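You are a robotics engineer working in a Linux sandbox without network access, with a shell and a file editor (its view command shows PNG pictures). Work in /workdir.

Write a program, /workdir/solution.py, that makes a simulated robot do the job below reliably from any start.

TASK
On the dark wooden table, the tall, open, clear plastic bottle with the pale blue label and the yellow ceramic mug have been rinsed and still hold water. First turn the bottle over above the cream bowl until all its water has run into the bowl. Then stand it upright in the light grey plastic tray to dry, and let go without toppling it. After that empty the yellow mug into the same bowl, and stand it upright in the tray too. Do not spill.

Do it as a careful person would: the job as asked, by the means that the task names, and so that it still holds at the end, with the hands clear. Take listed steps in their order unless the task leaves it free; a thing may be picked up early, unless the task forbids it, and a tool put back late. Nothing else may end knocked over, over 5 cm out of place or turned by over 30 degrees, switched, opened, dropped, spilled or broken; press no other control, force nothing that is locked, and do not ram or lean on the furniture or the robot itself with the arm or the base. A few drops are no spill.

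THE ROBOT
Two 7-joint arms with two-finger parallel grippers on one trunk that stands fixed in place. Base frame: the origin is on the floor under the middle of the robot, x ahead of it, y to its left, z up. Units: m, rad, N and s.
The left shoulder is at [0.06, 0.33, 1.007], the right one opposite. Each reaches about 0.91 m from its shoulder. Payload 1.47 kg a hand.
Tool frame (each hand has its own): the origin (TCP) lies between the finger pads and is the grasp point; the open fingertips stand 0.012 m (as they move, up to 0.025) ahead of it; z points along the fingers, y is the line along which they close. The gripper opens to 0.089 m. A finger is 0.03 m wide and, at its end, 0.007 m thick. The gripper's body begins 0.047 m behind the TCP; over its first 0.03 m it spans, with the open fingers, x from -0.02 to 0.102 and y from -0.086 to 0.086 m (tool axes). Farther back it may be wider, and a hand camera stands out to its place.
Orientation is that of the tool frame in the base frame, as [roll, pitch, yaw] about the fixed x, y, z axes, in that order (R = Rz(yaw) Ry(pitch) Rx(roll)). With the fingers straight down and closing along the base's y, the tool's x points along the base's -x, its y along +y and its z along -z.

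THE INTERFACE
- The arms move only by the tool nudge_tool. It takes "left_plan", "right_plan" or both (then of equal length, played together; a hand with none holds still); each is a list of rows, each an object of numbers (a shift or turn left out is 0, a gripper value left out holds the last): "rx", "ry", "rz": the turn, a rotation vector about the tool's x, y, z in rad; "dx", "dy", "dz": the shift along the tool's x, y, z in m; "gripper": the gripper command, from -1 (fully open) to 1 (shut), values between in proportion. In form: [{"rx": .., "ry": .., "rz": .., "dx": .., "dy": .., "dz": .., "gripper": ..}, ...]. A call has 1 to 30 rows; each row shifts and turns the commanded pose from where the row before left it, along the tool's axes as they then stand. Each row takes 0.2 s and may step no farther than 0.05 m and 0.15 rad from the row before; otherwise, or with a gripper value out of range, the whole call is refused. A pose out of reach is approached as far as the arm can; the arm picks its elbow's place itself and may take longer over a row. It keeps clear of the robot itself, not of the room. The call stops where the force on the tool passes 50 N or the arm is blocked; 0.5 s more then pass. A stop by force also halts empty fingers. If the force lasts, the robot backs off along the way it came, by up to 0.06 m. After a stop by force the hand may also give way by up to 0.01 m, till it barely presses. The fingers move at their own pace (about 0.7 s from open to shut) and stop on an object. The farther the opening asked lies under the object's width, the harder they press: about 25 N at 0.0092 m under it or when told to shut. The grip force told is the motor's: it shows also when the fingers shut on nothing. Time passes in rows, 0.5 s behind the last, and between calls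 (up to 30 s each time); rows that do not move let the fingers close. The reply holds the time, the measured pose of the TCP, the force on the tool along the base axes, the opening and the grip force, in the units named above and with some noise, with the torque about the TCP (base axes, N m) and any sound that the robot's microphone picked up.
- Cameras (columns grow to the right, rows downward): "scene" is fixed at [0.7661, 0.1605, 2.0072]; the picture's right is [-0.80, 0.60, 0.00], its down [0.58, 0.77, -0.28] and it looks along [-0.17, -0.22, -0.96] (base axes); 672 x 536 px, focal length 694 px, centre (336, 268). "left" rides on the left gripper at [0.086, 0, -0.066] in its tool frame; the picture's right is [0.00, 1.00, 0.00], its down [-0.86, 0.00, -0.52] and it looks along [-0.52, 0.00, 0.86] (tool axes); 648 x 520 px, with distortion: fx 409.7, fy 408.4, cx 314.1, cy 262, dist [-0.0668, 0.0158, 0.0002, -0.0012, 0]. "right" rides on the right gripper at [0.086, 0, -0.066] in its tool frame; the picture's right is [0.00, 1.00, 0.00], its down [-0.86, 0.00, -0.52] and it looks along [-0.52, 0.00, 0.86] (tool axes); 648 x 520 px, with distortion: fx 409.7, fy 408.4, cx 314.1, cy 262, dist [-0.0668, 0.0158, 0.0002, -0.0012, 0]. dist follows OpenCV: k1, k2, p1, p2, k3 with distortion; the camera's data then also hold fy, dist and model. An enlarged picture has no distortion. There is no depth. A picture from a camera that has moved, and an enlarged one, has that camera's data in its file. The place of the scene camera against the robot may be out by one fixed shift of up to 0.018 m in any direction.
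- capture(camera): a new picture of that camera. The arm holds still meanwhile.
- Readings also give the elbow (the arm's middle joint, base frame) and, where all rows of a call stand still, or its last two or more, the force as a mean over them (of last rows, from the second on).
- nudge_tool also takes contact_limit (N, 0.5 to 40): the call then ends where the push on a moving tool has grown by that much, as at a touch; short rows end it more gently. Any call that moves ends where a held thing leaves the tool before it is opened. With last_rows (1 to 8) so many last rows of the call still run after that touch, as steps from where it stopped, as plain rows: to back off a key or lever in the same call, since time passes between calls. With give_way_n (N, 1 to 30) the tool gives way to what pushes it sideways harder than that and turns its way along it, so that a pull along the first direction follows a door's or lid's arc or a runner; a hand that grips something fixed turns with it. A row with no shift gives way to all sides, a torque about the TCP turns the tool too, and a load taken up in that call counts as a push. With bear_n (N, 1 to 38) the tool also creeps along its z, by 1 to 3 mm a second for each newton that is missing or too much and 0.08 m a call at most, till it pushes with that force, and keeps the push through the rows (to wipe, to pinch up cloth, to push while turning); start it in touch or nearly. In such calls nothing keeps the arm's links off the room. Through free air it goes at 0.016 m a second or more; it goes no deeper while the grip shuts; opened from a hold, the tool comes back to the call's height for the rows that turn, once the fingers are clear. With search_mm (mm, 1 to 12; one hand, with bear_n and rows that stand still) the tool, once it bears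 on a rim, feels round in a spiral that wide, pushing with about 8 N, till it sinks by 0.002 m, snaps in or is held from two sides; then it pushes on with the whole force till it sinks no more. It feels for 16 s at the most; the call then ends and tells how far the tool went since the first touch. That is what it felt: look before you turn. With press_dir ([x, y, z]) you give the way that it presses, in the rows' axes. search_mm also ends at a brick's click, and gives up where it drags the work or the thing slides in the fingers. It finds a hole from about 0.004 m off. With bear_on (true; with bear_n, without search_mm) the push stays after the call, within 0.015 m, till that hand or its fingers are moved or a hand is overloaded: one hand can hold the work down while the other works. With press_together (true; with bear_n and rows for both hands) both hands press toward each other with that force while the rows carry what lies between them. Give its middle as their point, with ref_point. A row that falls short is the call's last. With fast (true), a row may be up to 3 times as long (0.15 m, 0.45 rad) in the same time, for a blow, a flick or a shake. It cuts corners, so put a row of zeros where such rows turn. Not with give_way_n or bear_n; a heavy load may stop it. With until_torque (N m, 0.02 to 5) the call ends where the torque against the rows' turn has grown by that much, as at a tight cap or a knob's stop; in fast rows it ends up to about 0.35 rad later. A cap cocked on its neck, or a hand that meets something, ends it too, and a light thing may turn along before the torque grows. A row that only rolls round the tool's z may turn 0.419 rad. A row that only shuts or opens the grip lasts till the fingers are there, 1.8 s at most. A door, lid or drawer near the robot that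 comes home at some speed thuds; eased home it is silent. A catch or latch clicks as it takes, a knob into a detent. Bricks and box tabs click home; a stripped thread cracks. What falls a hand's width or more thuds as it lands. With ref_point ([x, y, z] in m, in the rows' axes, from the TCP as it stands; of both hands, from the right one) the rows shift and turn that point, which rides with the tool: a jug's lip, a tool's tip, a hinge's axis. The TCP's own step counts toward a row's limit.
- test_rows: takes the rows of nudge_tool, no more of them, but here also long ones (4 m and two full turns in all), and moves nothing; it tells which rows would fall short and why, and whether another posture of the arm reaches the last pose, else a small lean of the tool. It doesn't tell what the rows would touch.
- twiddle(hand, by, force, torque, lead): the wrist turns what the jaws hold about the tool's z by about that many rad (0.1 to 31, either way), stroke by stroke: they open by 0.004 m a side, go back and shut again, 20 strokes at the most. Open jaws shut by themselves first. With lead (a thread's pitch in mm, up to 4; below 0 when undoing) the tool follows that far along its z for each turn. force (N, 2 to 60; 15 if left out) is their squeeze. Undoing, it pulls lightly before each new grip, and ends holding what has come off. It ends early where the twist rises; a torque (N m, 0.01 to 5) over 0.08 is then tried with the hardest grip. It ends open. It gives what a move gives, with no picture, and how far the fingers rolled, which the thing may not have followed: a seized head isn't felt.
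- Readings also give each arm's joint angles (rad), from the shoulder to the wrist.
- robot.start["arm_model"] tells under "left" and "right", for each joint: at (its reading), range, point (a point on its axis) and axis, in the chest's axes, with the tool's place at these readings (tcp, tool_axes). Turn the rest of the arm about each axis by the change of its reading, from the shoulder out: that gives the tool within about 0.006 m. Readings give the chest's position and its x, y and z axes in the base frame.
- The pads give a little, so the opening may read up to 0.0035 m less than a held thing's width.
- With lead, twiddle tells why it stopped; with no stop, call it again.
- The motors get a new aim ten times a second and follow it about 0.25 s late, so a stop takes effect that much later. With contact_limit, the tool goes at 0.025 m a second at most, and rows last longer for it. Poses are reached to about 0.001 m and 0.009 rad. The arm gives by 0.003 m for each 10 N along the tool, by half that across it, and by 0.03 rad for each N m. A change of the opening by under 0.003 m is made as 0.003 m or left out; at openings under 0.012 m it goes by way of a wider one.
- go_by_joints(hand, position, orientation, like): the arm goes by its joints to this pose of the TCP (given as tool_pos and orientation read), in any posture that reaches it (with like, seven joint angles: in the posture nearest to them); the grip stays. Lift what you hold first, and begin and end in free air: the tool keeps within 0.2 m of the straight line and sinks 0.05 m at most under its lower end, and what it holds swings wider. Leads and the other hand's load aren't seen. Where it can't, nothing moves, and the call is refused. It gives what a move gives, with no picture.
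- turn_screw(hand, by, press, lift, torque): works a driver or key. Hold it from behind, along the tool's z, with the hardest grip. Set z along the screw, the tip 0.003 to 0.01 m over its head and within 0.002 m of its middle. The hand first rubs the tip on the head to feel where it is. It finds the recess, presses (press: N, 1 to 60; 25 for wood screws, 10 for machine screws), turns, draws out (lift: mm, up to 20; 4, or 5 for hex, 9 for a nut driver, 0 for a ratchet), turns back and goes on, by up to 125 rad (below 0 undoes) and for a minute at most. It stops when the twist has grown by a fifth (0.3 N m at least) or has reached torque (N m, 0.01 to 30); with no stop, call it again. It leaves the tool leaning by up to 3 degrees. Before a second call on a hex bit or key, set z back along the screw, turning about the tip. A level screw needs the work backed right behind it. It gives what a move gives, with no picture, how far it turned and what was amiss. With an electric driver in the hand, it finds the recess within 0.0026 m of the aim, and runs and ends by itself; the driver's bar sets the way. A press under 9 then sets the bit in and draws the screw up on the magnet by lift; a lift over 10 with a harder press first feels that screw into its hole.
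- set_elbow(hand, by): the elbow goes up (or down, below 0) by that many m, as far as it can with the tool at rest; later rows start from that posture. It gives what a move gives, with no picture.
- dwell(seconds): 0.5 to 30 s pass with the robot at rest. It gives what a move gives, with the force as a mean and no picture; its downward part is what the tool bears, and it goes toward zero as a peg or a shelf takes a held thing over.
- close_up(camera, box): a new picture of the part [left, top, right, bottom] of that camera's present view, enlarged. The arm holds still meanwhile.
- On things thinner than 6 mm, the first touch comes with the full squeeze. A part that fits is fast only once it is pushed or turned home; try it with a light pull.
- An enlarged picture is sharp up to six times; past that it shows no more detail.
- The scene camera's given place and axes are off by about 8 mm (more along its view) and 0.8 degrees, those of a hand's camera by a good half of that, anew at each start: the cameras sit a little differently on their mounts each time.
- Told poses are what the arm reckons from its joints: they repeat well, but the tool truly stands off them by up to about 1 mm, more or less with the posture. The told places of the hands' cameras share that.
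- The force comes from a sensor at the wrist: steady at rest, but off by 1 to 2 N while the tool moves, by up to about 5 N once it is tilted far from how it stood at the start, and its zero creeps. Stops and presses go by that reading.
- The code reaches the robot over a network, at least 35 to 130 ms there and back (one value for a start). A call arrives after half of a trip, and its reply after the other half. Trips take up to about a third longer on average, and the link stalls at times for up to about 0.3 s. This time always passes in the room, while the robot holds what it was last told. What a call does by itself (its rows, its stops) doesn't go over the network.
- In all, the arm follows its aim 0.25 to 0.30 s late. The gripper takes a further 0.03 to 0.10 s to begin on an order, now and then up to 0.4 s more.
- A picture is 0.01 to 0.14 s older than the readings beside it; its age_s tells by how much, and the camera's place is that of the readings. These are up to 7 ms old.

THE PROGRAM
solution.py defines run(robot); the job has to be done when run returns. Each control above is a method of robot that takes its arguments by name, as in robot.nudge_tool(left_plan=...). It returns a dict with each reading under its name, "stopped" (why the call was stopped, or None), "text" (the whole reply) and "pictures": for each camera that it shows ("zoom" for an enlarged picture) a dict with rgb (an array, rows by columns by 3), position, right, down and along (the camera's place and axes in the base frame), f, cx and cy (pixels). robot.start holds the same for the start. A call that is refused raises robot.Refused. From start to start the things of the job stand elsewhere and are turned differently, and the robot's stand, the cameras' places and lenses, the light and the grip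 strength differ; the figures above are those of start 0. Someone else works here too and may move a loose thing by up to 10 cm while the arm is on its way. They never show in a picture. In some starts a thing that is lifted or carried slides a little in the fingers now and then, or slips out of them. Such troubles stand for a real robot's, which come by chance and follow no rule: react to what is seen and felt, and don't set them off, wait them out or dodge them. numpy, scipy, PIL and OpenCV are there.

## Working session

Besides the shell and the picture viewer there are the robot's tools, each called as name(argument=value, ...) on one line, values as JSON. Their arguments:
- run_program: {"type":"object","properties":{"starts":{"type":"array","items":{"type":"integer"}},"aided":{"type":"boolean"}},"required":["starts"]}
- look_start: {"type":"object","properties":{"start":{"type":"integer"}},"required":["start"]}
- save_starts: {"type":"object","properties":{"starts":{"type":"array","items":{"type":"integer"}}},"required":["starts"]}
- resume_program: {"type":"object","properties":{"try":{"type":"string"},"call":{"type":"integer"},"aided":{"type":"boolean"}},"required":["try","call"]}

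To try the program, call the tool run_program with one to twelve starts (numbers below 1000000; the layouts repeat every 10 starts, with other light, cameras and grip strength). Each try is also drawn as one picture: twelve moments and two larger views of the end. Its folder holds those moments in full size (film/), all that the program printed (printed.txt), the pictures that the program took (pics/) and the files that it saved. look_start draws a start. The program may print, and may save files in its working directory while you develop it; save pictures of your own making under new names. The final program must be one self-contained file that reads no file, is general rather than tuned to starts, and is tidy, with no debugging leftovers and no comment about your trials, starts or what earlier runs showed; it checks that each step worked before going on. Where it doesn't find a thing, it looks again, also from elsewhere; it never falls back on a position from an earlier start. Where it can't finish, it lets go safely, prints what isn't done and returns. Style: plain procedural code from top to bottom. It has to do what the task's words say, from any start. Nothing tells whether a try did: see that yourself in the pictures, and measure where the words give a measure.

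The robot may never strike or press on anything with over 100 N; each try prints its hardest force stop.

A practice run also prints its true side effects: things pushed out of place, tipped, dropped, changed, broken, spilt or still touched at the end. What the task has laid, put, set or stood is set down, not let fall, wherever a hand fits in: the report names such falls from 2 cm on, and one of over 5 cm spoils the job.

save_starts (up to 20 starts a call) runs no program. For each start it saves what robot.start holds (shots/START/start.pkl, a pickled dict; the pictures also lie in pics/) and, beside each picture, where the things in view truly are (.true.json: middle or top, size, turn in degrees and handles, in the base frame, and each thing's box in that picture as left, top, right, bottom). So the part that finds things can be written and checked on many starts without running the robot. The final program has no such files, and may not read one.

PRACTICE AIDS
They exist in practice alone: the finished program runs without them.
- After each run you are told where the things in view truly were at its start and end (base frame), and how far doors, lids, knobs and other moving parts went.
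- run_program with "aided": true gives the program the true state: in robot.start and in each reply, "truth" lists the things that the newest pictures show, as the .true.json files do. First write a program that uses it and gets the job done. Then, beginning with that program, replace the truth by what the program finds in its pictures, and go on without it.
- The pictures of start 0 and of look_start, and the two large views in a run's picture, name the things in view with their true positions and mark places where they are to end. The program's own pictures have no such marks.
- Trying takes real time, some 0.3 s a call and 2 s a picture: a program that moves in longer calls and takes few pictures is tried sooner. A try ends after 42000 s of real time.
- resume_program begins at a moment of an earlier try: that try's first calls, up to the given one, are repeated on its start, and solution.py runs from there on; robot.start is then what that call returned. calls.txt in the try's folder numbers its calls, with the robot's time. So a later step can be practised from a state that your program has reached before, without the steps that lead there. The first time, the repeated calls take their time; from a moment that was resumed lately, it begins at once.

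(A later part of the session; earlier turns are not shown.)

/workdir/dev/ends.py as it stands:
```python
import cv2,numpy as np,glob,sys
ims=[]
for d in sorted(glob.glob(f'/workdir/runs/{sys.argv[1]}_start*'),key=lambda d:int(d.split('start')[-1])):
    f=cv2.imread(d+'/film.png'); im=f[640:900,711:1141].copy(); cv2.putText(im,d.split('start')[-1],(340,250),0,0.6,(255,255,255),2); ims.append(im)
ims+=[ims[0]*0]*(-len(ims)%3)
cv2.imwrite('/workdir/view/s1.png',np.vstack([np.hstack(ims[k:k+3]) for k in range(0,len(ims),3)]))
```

View /workdir/view/s1.png

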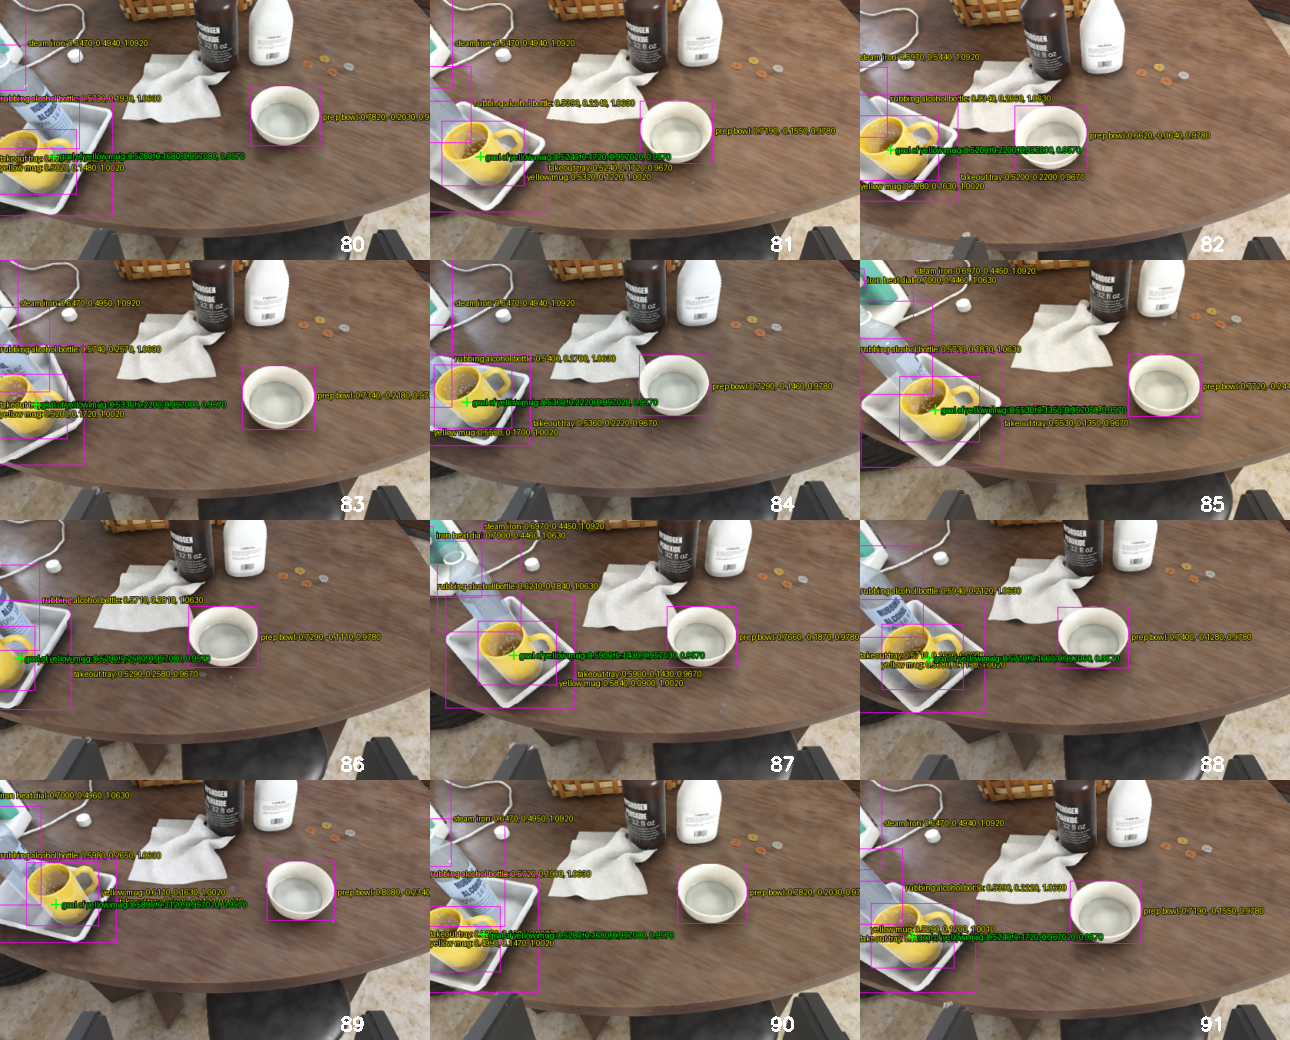

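View /workdir/runs/025_start84/film.png

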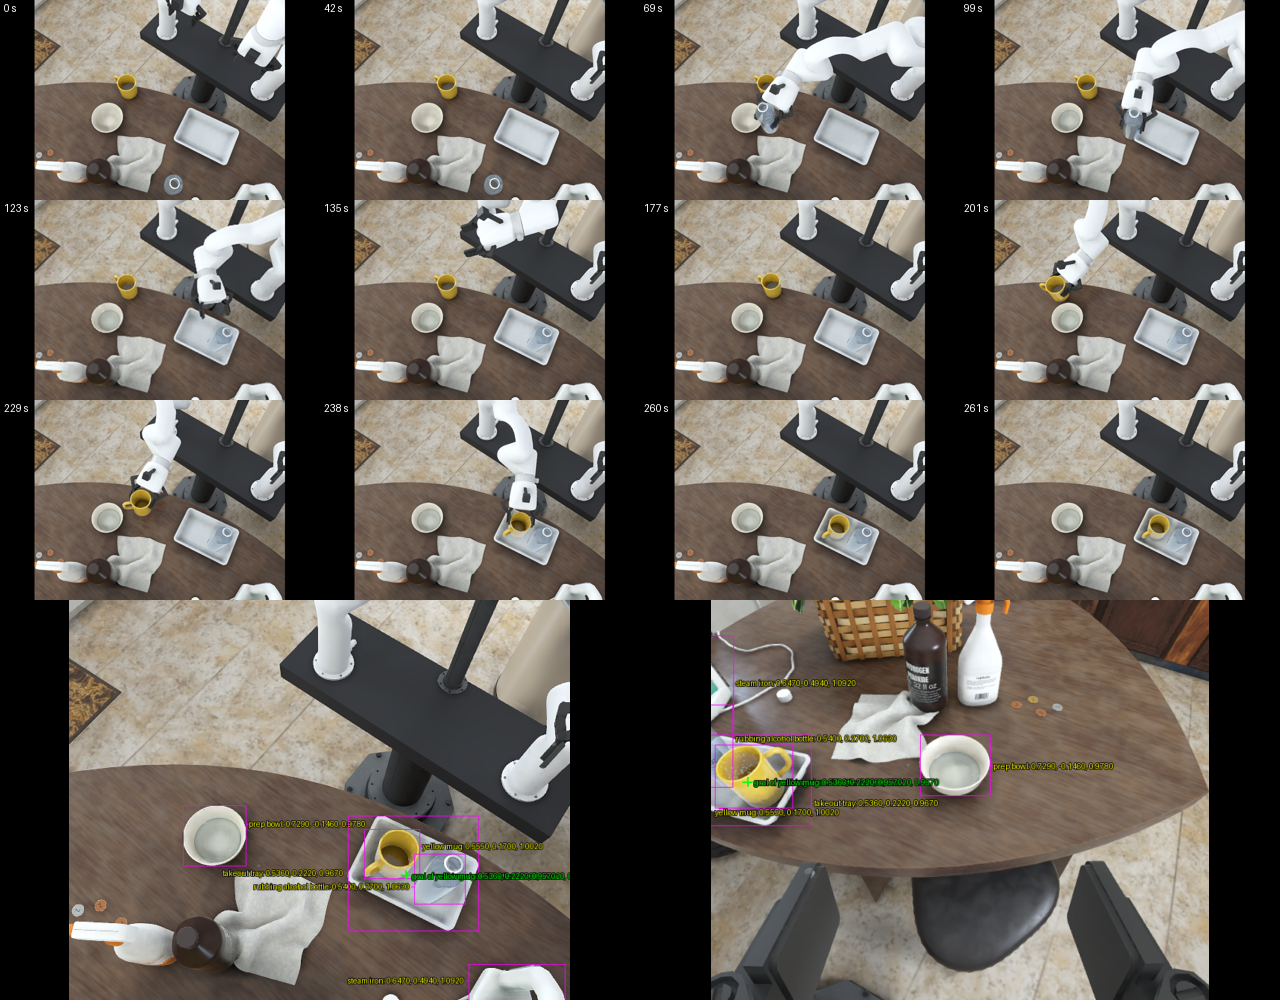

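```bash
cd /workdir/runs; for s in 81 84 86; do echo "== $s"; awk '{print}' 025_start$s/calls.txt | grep -n "capture" | grep -v scene | cut -c1-60 | awk '{printf "%s; ", $0} END{print ""}' | cut -c1-100; ls 025_start$s/pics/*.png | xargs -n1 basename | grep -v scene | tr '\n' ' '; echo; done; head -50 025_start81/calls.txt | tail -14 | cut -c1-160
```

```text
== 81
8:8 18.2 s capture; 10:10 20.0 s capture; 12:12 21.7 s capture; 14:14 23.3 s capture; 16:16 25.1 s c
000_left.png 000_right.png 010_left.png 013_left.png 015_left.png 017_left.png 020_right.png 022_right.png 024_right.png 027_right.png 037_left.png 039_left.png 043_left.png 045_left.png 049_right.png 052_left.png 055_left.png 058_left.png 071_left.png 074_left.png 101_right.png 103_right.png 107_right.png 109_right.png 112_left.png 116_right.png 119_right.png 122_right.png 134_right.png 137_right.png 142_right.png 145_right.png 
== 84
8:8 17.5 s capture; 10:10 19.2 s capture; 12:12 20.9 s capture; 14:14 22.5 s capture; 16:16 24.2 s c
000_left.png 000_right.png 010_left.png 012_left.png 015_left.png 017_left.png 019_right.png 021_right.png 024_right.png 026_right.png 036_left.png 038_left.png 042_left.png 044_left.png 048_right.png 051_left.png 054_left.png 057_left.png 070_left.png 073_left.png 078_left.png 081_left.png 108_right.png 110_right.png 113_right.png 116_right.png 119_left.png 122_right.png 124_left.png 128_right.png 144_left.png 145_right.png 149_left.png 150_right.png 153_left.png 154_right.png 156_right.png 158_left.png 160_right.png 163_right.png 165_right.png 168_left.png 171_right.png 174_right.png 177_right.png 188_right.png 191_right.png 196_right.png 199_right.png 216_left.png 217_right.png 
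== 86
8:8 18.0 s capture; 10:10 19.8 s capture; 12:12 21.5 s capture; 14:14 23.0 s capture; 16:16 24.7 s c
000_left.png 000_right.png 010_left.png 012_left.png 015_left.png 017_left.png 019_right.png 021_right.png 024_right.png 026_right.png 036_left.png 038_left.png 042_left.png 044_left.png 048_right.png 051_left.png 054_left.png 057_left.png 070_left.png 076_left.png 079_left.png 104_right.png 106_right.png 109_right.png 112_right.png 115_left.png 118_right.png 121_right.png 124_right.png 136_right.png 139_right.png 
37 58.4 s capture
38 60.5 s nudge_tool
39 60.6 s capture
40 64.9 s nudge_tool
41 65.0 s capture
42 65.1 s capture
43 67.5 s test_rows
44 69.3 s nudge_tool
45 69.3 s capture
46 69.5 s capture
47 71.6 s nudge_tool
48 71.7 s capture
49 71.9 s capture
50 75.4 s nudge_tool
```

```bash
cd /workdir/runs; python - <<'E'
import cv2,numpy as np
rows=[('81',['107_right','122_right','134_right','137_right']),('84',['042_left','057_left','070_left','073_left']),('84',['113_right','122_right','128_right','163_right']),('84',['177_right','188_right','191_right','196_right']),('86',['042_left','057_left','070_left','076_left'])]
out=[]
for s,fs in rows:
    r=[]
    for f in fs:
        im=cv2.resize(cv2.imread(f'025_start{s}/pics/{f}.png'),None,fx=.5,fy=.5,interpolation=cv2.INTER_AREA); cv2.putText(im,s+' '+f,(4,250),0,0.55,(0,0,255),2); r.append(im)
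    out.append(np.hstack(r))
cv2.imwrite('/workdir/view/s2.png',np.vstack(out))
E
```

```text
(no output)
```

View /workdir/view/s2.png

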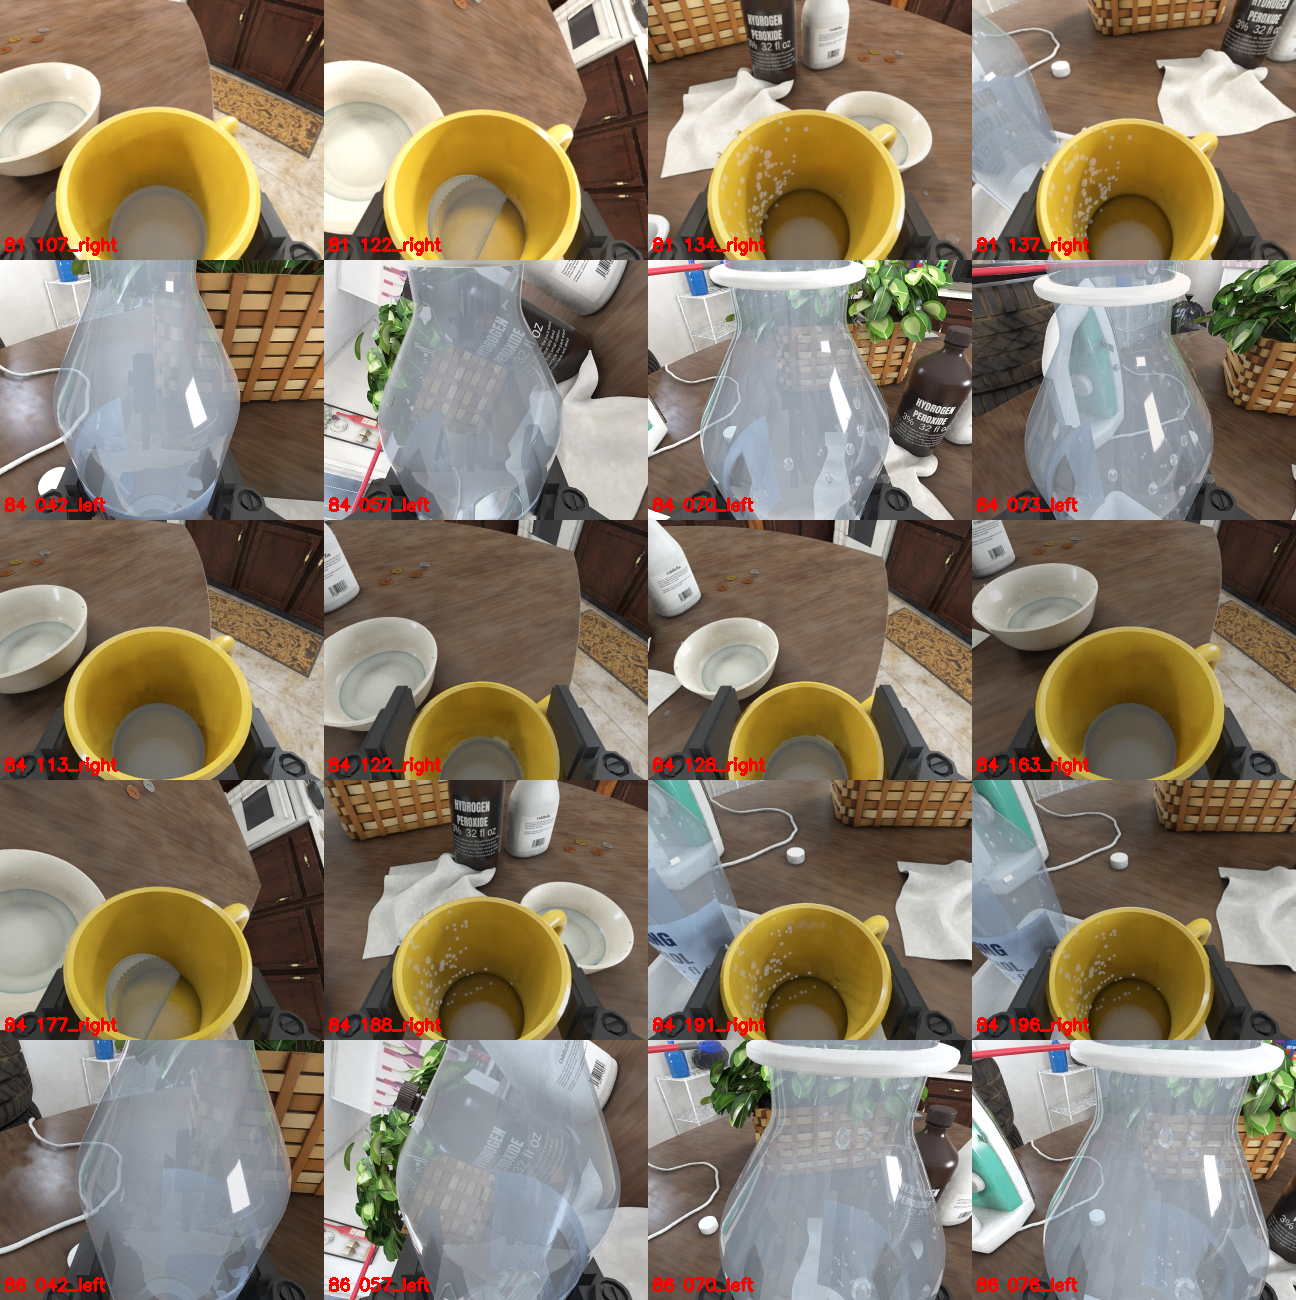

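run_program(starts=[1410,2731,3852,4963,5074,6185,7296,8307,9418,10529,424241,987654])

```text
start 1410: the program ran to its end; ended at 194 s after 136 calls; force stops 0; side effects: none; picture: runs/026_start1410/film.png
truly, at the start (base frame, m): rubbing alcohol bottle middle [0.725, 0.214, 1.059], turned -16.0 degrees; prep bowl middle [0.782, -0.203, 0.978], turned -51.0 degrees; takeout tray middle [0.528, 0.168, 0.967], turned 12.0 degrees; yellow mug middle [0.57, -0.189, 0.998], turned -90.0 degrees
truly, at the end (base frame, m): rubbing alcohol bottle middle [0.574, 0.197, 1.063], turned -1.0 degrees; prep bowl middle [0.782, -0.203, 0.978], turned -51.0 degrees; takeout tray middle [0.528, 0.168, 0.967], turned 12.0 degrees; yellow mug middle [0.504, 0.152, 1.002], turned -23.0 degrees; iron heat dial middle [0.65, 0.496, 1.063], turned to 0.0 degrees (shut 0.0, open 270.0); steam iron middle [0.647, 0.495, 1.092], turned 22.0 degrees
truly, parts that move: iron heat dial turns from 0 (shut) to 270 (open) degrees: 0 at the start, 0 to 0 on the way, 0 at the end; spray starch bottle trigger turns from 0 (shut) to 20 (open) degrees: -0 at the start, -0 to -0 on the way, -0 at the end
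Done: the bottle is emptied into the bowl.
Done: the bottle stands in the tray.
Done: the mug is emptied into the bowl.
Done: the mug stands in the tray.

start 2731: the program ran to its end; ended at 204 s after 137 calls; force stops 0; side effects: none; picture: runs/026_start2731/film.png
truly, at the start (base frame, m): rubbing alcohol bottle middle [0.715, 0.22, 1.059], turned 161.0 degrees; prep bowl middle [0.719, -0.155, 0.978], turned 46.0 degrees; takeout tray middle [0.524, 0.172, 0.967], turned -91.0 degrees; yellow mug middle [0.57, -0.189, 0.998], turned -90.0 degrees
truly, at the end (base frame, m): rubbing alcohol bottle middle [0.539, 0.219, 1.063], turned 180.0 degrees; prep bowl middle [0.719, -0.155, 0.978], turned 46.0 degrees; takeout tray middle [0.524, 0.172, 0.967], turned -91.0 degrees; yellow mug middle [0.534, 0.12, 1.002], turned -35.0 degrees; iron heat dial middle [0.65, 0.496, 1.063], turned to 0.0 degrees (shut 0.0, open 270.0); steam iron middle [0.647, 0.494, 1.092], turned 22.0 degrees
truly, parts that move: iron heat dial turns from 0 (shut) to 270 (open) degrees: 0 at the start, 0 to 0 on the way, 0 at the end; spray starch bottle trigger turns from 0 (shut) to 20 (open) degrees: -0 at the start, -0 to -0 on the way, -0 at the end
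Done: the bottle is emptied into the bowl.
Done: the bottle stands in the tray.
Done: the mug is emptied into the bowl.
Done: the mug stands in the tray.

start 3852: the program ran to its end; ended at 206 s after 136 calls; force stops 0; side effects: none; picture: runs/026_start3852/film.png
truly, at the start (base frame, m): rubbing alcohol bottle middle [0.716, 0.295, 1.059], turned -173.0 degrees; prep bowl middle [0.662, -0.064, 0.978], turned -59.0 degrees; takeout tray middle [0.52, 0.22, 0.967], turned -90.0 degrees; yellow mug middle [0.52, -0.139, 0.998], turned -90.0 degrees; iron heat dial middle [0.6, 0.546, 1.063], turned to 0.0 degrees (shut 0.0, open 270.0); steam iron middle [0.597, 0.544, 1.092], turned 22.0 degrees
truly, at the end (base frame, m): rubbing alcohol bottle middle [0.536, 0.273, 1.063], turned -168.0 degrees; prep bowl middle [0.662, -0.064, 0.978], turned -59.0 degrees; takeout tray middle [0.52, 0.22, 0.967], turned -90.0 degrees; yellow mug middle [0.532, 0.169, 1.001], turned -36.0 degrees; iron heat dial middle [0.6, 0.546, 1.063], turned to 0.0 degrees (shut 0.0, open 270.0); steam iron middle [0.597, 0.544, 1.092], turned 22.0 degrees
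truly, parts that move: iron heat dial turns from 0 (shut) to 270 (open) degrees: 0 at the start, 0 to 0 on the way, 0 at the end; spray starch bottle trigger turns from 0 (shut) to 20 (open) degrees: -0 at the start, -0 to -0 on the way, -0 at the end
Done: the bottle is emptied into the bowl.
Done: the bottle stands in the tray.
Done: the mug is emptied into the bowl.
Done: the mug stands in the tray.

start 4963: the program ran to its end; ended at 208 s after 137 calls; force stops 0; side effects: none; picture: runs/026_start4963/film.png
truly, at the start (base frame, m): rubbing alcohol bottle middle [0.677, -0.026, 1.059], turned -109.0 degrees; prep bowl middle [0.734, -0.218, 0.978], turned -173.0 degrees; takeout tray middle [0.533, 0.22, 0.967], turned -121.0 degrees; yellow mug middle [0.57, -0.189, 0.998], turned -90.0 degrees
truly, at the end (base frame, m): rubbing alcohol bottle middle [0.57, 0.256, 1.063], turned -79.0 degrees; prep bowl middle [0.734, -0.218, 0.978], turned -173.0 degrees; takeout tray middle [0.533, 0.22, 0.967], turned -121.0 degrees; yellow mug middle [0.521, 0.186, 1.002], turned -8.0 degrees; iron heat dial middle [0.65, 0.496, 1.063], turned to 0.0 degrees (shut 0.0, open 270.0); steam iron middle [0.647, 0.494, 1.092], turned 22.0 degrees
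truly, parts that move: iron heat dial turns from 0 (shut) to 270 (open) degrees: 0 at the start, 0 to 0 on the way, 0 at the end; spray starch bottle trigger turns from 0 (shut) to 20 (open) degrees: -0 at the start, -0 to -0 on the way, -0 at the end
Done: the bottle is emptied into the bowl.
Done: the bottle stands in the tray.
Done: the mug is emptied into the bowl.
Done: the mug stands in the tray.

start 5074: the program ran to its end; ended at 205 s after 145 calls; force stops 0; side effects: none; picture: runs/026_start5074/film.png
truly, at the start (base frame, m): rubbing alcohol bottle middle [0.78, 0.226, 1.059], turned -109.0 degrees; prep bowl middle [0.729, -0.146, 0.978], turned -148.0 degrees; takeout tray middle [0.536, 0.222, 0.967], turned 100.0 degrees; yellow mug middle [0.57, -0.189, 0.998], turned -90.0 degrees
truly, at the end (base frame, m): rubbing alcohol bottle middle [0.542, 0.273, 1.063], turned -90.0 degrees; prep bowl middle [0.729, -0.146, 0.978], turned -148.0 degrees; takeout tray middle [0.536, 0.222, 0.967], turned 100.0 degrees; yellow mug middle [0.558, 0.17, 1.001], turned -27.0 degrees; iron heat dial middle [0.65, 0.496, 1.063], turned to 0.0 degrees (shut 0.0, open 270.0); steam iron middle [0.647, 0.494, 1.092], turned 22.0 degrees
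truly, parts that move: iron heat dial turns from 0 (shut) to 270 (open) degrees: 0 at the start, 0 to 0 on the way, 0 at the end; spray starch bottle trigger turns from 0 (shut) to 20 (open) degrees: -0 at the start, -0 to -0 on the way, -0 at the end
Trying again: the bottle slid in the fingers
Done: the bottle is emptied into the bowl.
Done: the bottle stands in the tray.
Done: the mug is emptied into the bowl.
Done: the mug stands in the tray.

start 6185: the program ran to its end; ended at 246 s after 172 calls; force stops 0; side effects: none; picture: runs/026_start6185/film.png
truly, at the start (base frame, m): rubbing alcohol bottle middle [0.796, 0.197, 1.059], turned 72.0 degrees; prep bowl middle [0.772, -0.244, 0.978], turned 59.0 degrees; takeout tray middle [0.553, 0.135, 0.967], turned 82.0 degrees; yellow mug middle [0.62, -0.239, 0.998], turned -90.0 degrees
truly, at the end (base frame, m): rubbing alcohol bottle middle [0.575, 0.182, 1.063], turned 75.0 degrees; prep bowl middle [0.772, -0.244, 0.978], turned 59.0 degrees; takeout tray middle [0.553, 0.135, 0.967], turned 82.0 degrees; yellow mug middle [0.554, 0.082, 1.002], turned -38.0 degrees; iron heat dial middle [0.7, 0.446, 1.063], turned to 0.0 degrees (shut 0.0, open 270.0); steam iron middle [0.697, 0.444, 1.092], turned 22.0 degrees
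truly, parts that move: iron heat dial turns from 0 (shut) to 270 (open) degrees: 0 at the start, 0 to 0 on the way, 0 at the end; spray starch bottle trigger turns from 0 (shut) to 20 (open) degrees: -0 at the start, -0 to -0 on the way, -0 at the end
Done: the bottle is emptied into the bowl.
Done: the bottle stands in the tray.
Done: the mug is emptied into the bowl.
Done: the mug stands in the tray.

start 7296: the program ran to its end; ended at 201 s after 136 calls; force stops 0; side effects: none; picture: runs/026_start7296/film.png
truly, at the start (base frame, m): rubbing alcohol bottle middle [0.775, 0.289, 1.059], turned 36.0 degrees; prep bowl middle [0.729, -0.111, 0.978], turned -64.0 degrees; takeout tray middle [0.529, 0.258, 0.967], turned 14.0 degrees; yellow mug middle [0.57, -0.139, 0.998], turned -90.0 degrees
truly, at the end (base frame, m): rubbing alcohol bottle middle [0.579, 0.267, 1.063], turned 58.0 degrees; prep bowl middle [0.729, -0.111, 0.978], turned -64.0 degrees; takeout tray middle [0.529, 0.258, 0.967], turned 14.0 degrees; yellow mug middle [0.503, 0.237, 1.002], turned -30.0 degrees; iron heat dial middle [0.65, 0.546, 1.063], turned to 0.0 degrees (shut 0.0, open 270.0)
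truly, parts that move: iron heat dial turns from 0 (shut) to 270 (open) degrees: 0 at the start, 0 to 0 on the way, 0 at the end; spray starch bottle trigger turns from 0 (shut) to 20 (open) degrees: -0 at the start, -0 to -0 on the way, -0 at the end
Done: the bottle is emptied into the bowl.
Done: the bottle stands in the tray.
Done: the mug is emptied into the bowl.
Done: the mug stands in the tray.

start 8307: the program ran to its end; ended at 196 s after 136 calls; force stops 0; side effects: none; picture: runs/026_start8307/film.png
truly, at the start (base frame, m): rubbing alcohol bottle middle [0.816, 0.178, 1.059], turned 179.0 degrees; prep bowl middle [0.766, -0.187, 0.978], turned -66.0 degrees; takeout tray middle [0.59, 0.143, 0.967], turned -107.0 degrees; yellow mug middle [0.62, -0.239, 0.998], turned -90.0 degrees
truly, at the end (base frame, m): rubbing alcohol bottle middle [0.618, 0.183, 1.063], turned -158.0 degrees; prep bowl middle [0.766, -0.187, 0.978], turned -66.0 degrees; takeout tray middle [0.59, 0.143, 0.967], turned -107.0 degrees; yellow mug middle [0.585, 0.088, 1.002], turned -51.0 degrees; iron heat dial middle [0.7, 0.446, 1.063], turned to 0.0 degrees (shut 0.0, open 270.0); steam iron middle [0.697, 0.445, 1.092], turned 22.0 degrees
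truly, parts that move: iron heat dial turns from 0 (shut) to 270 (open) degrees: 0 at the start, 0 to 0 on the way, 0 at the end; spray starch bottle trigger turns from 0 (shut) to 20 (open) degrees: -0 at the start, -0 to -0 on the way, -0 at the end
Done: the bottle is emptied into the bowl.
Done: the bottle stands in the tray.
Done: the mug is emptied into the bowl.
Done: the mug stands in the tray.

start 9418: the program ran to its end; ended at 197 s after 136 calls; force stops 0; side effects: none; picture: runs/026_start9418/film.png
truly, at the start (base frame, m): rubbing alcohol bottle middle [0.678, 0.338, 1.059], turned 5.0 degrees; prep bowl middle [0.74, -0.128, 0.978], turned -92.0 degrees; takeout tray middle [0.571, 0.166, 0.967], turned -102.0 degrees; yellow mug middle [0.62, -0.189, 0.998], turned -90.0 degrees
truly, at the end (base frame, m): rubbing alcohol bottle middle [0.597, 0.21, 1.063], turned -11.0 degrees; prep bowl middle [0.74, -0.128, 0.978], turned -92.0 degrees; takeout tray middle [0.571, 0.166, 0.967], turned -102.0 degrees; yellow mug middle [0.566, 0.111, 1.002], turned -45.0 degrees; iron heat dial middle [0.7, 0.496, 1.063], turned to 0.0 degrees (shut 0.0, open 270.0)
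truly, parts that move: iron heat dial turns from 0 (shut) to 270 (open) degrees: 0 at the start, 0 to 0 on the way, 0 at the end; spray starch bottle trigger turns from 0 (shut) to 20 (open) degrees: -0 at the start, -0 to -0 on the way, -0 at the end
Done: the bottle is emptied into the bowl.
Done: the bottle stands in the tray.
Done: the mug is emptied into the bowl.
Done: the mug stands in the tray.

start 10529: the program ran to its end; ended at 248 s after 172 calls; force stops 0; side effects: none; picture: runs/026_start10529/film.png
truly, at the start (base frame, m): rubbing alcohol bottle middle [0.782, 0.212, 1.059], turned 72.0 degrees; prep bowl middle [0.808, -0.234, 0.978], turned 122.0 degrees; takeout tray middle [0.589, 0.212, 0.967], turned -79.0 degrees; yellow mug middle [0.62, -0.189, 0.998], turned -90.0 degrees
truly, at the end (base frame, m): rubbing alcohol bottle middle [0.592, 0.266, 1.063], turned 77.0 degrees; prep bowl middle [0.808, -0.234, 0.978], turned 122.0 degrees; takeout tray middle [0.589, 0.212, 0.967], turned -79.0 degrees; yellow mug middle [0.606, 0.16, 1.002], turned -27.0 degrees; iron heat dial middle [0.7, 0.496, 1.063], turned to 0.0 degrees (shut 0.0, open 270.0)
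truly, parts that move: iron heat dial turns from 0 (shut) to 270 (open) degrees: 0 at the start, 0 to 0 on the way, 0 at the end; spray starch bottle trigger turns from 0 (shut) to 20 (open) degrees: -0 at the start, -0 to -0 on the way, -0 at the end
Done: the bottle is emptied into the bowl.
Done: the bottle stands in the tray.
Done: the mug is emptied into the bowl.
Done: the mug stands in the tray.

start 424241: the program ran to its end; ended at 201 s after 137 calls; force stops 0; side effects: none; picture: runs/026_start424241/film.png
truly, at the start (base frame, m): rubbing alcohol bottle middle [0.715, 0.22, 1.059], turned 161.0 degrees; prep bowl middle [0.719, -0.155, 0.978], turned 46.0 degrees; takeout tray middle [0.524, 0.172, 0.967], turned -91.0 degrees; yellow mug middle [0.57, -0.189, 0.998], turned -90.0 degrees; iron heat dial middle [0.65, 0.496, 1.063], turned to 0.0 degrees (shut 0.0, open 270.0)
truly, at the end (base frame, m): rubbing alcohol bottle middle [0.539, 0.221, 1.063], turned 172.0 degrees; prep bowl middle [0.719, -0.155, 0.978], turned 46.0 degrees; takeout tray middle [0.524, 0.171, 0.967], turned -91.0 degrees; yellow mug middle [0.543, 0.124, 1.001], turned -34.0 degrees; iron heat dial middle [0.65, 0.496, 1.063], turned to 0.0 degrees (shut 0.0, open 270.0); steam iron middle [0.647, 0.494, 1.092], turned 22.0 degrees
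truly, parts that move: iron heat dial turns from 0 (shut) to 270 (open) degrees: 0 at the start, 0 to 0 on the way, 0 at the end; spray starch bottle trigger turns from 0 (shut) to 20 (open) degrees: -0 at the start, -0 to -0 on the way, -0 at the end
Done: the bottle is emptied into the bowl.
Done: the bottle stands in the tray.
Done: the mug is emptied into the bowl.
Done: the mug stands in the tray.

start 987654: the program ran to its end; ended at 198 s after 137 calls; force stops 0; side effects: none; picture: runs/026_start987654/film.png
truly, at the start (base frame, m): rubbing alcohol bottle middle [0.78, 0.226, 1.059], turned -109.0 degrees; prep bowl middle [0.729, -0.146, 0.978], turned -148.0 degrees; takeout tray middle [0.536, 0.222, 0.967], turned 100.0 degrees; yellow mug middle [0.57, -0.189, 0.998], turned -90.0 degrees
truly, at the end (base frame, m): rubbing alcohol bottle middle [0.537, 0.27, 1.063], turned -83.0 degrees; prep bowl middle [0.729, -0.146, 0.978], turned -148.0 degrees; takeout tray middle [0.536, 0.222, 0.967], turned 100.0 degrees; yellow mug middle [0.552, 0.169, 1.001], turned -29.0 degrees; iron heat dial middle [0.65, 0.496, 1.063], turned to 0.0 degrees (shut 0.0, open 270.0); steam iron middle [0.647, 0.494, 1.092], turned 22.0 degrees
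truly, parts that move: iron heat dial turns from 0 (shut) to 270 (open) degrees: 0 at the start, 0 to 0 on the way, 0 at the end; spray starch bottle trigger turns from 0 (shut) to 20 (open) degrees: -0 at the start, -0 to -0 on the way, -0 at the end
Done: the bottle is emptied into the bowl.
Done: the bottle stands in the tray.
Done: the mug is emptied into the bowl.
Done: the mug stands in the tray.
```

```bash
cd /workdir/dev; python ends.py 026; cmp ../solution.py final_025.py && cmp ../solution.py ../runs/026_start987654/solution.py && echo same; grep -h "" ../runs/02[56]_start*/printed.txt | sort | uniq -c
```

```text
same
     24 Done: the bottle is emptied into the bowl.
     24 Done: the bottle stands in the tray.
     24 Done: the mug is emptied into the bowl.
     24 Done: the mug stands in the tray.
      3 Trying again: the bottle slid in the fingers
      3 Trying again: the mug slid in the fingers
```

View /workdir/view/s1.png

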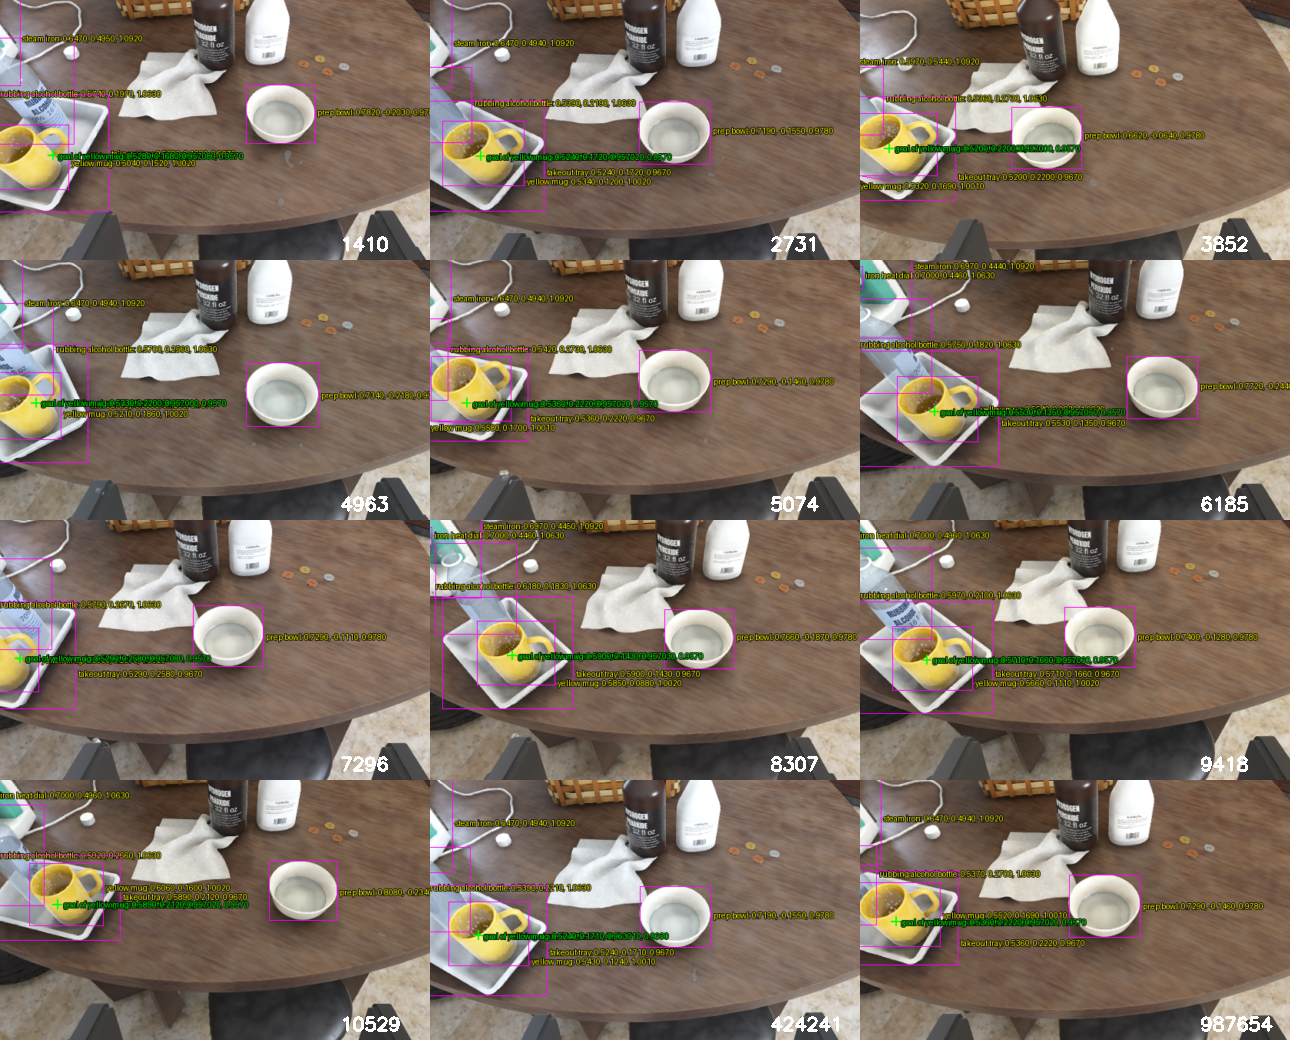

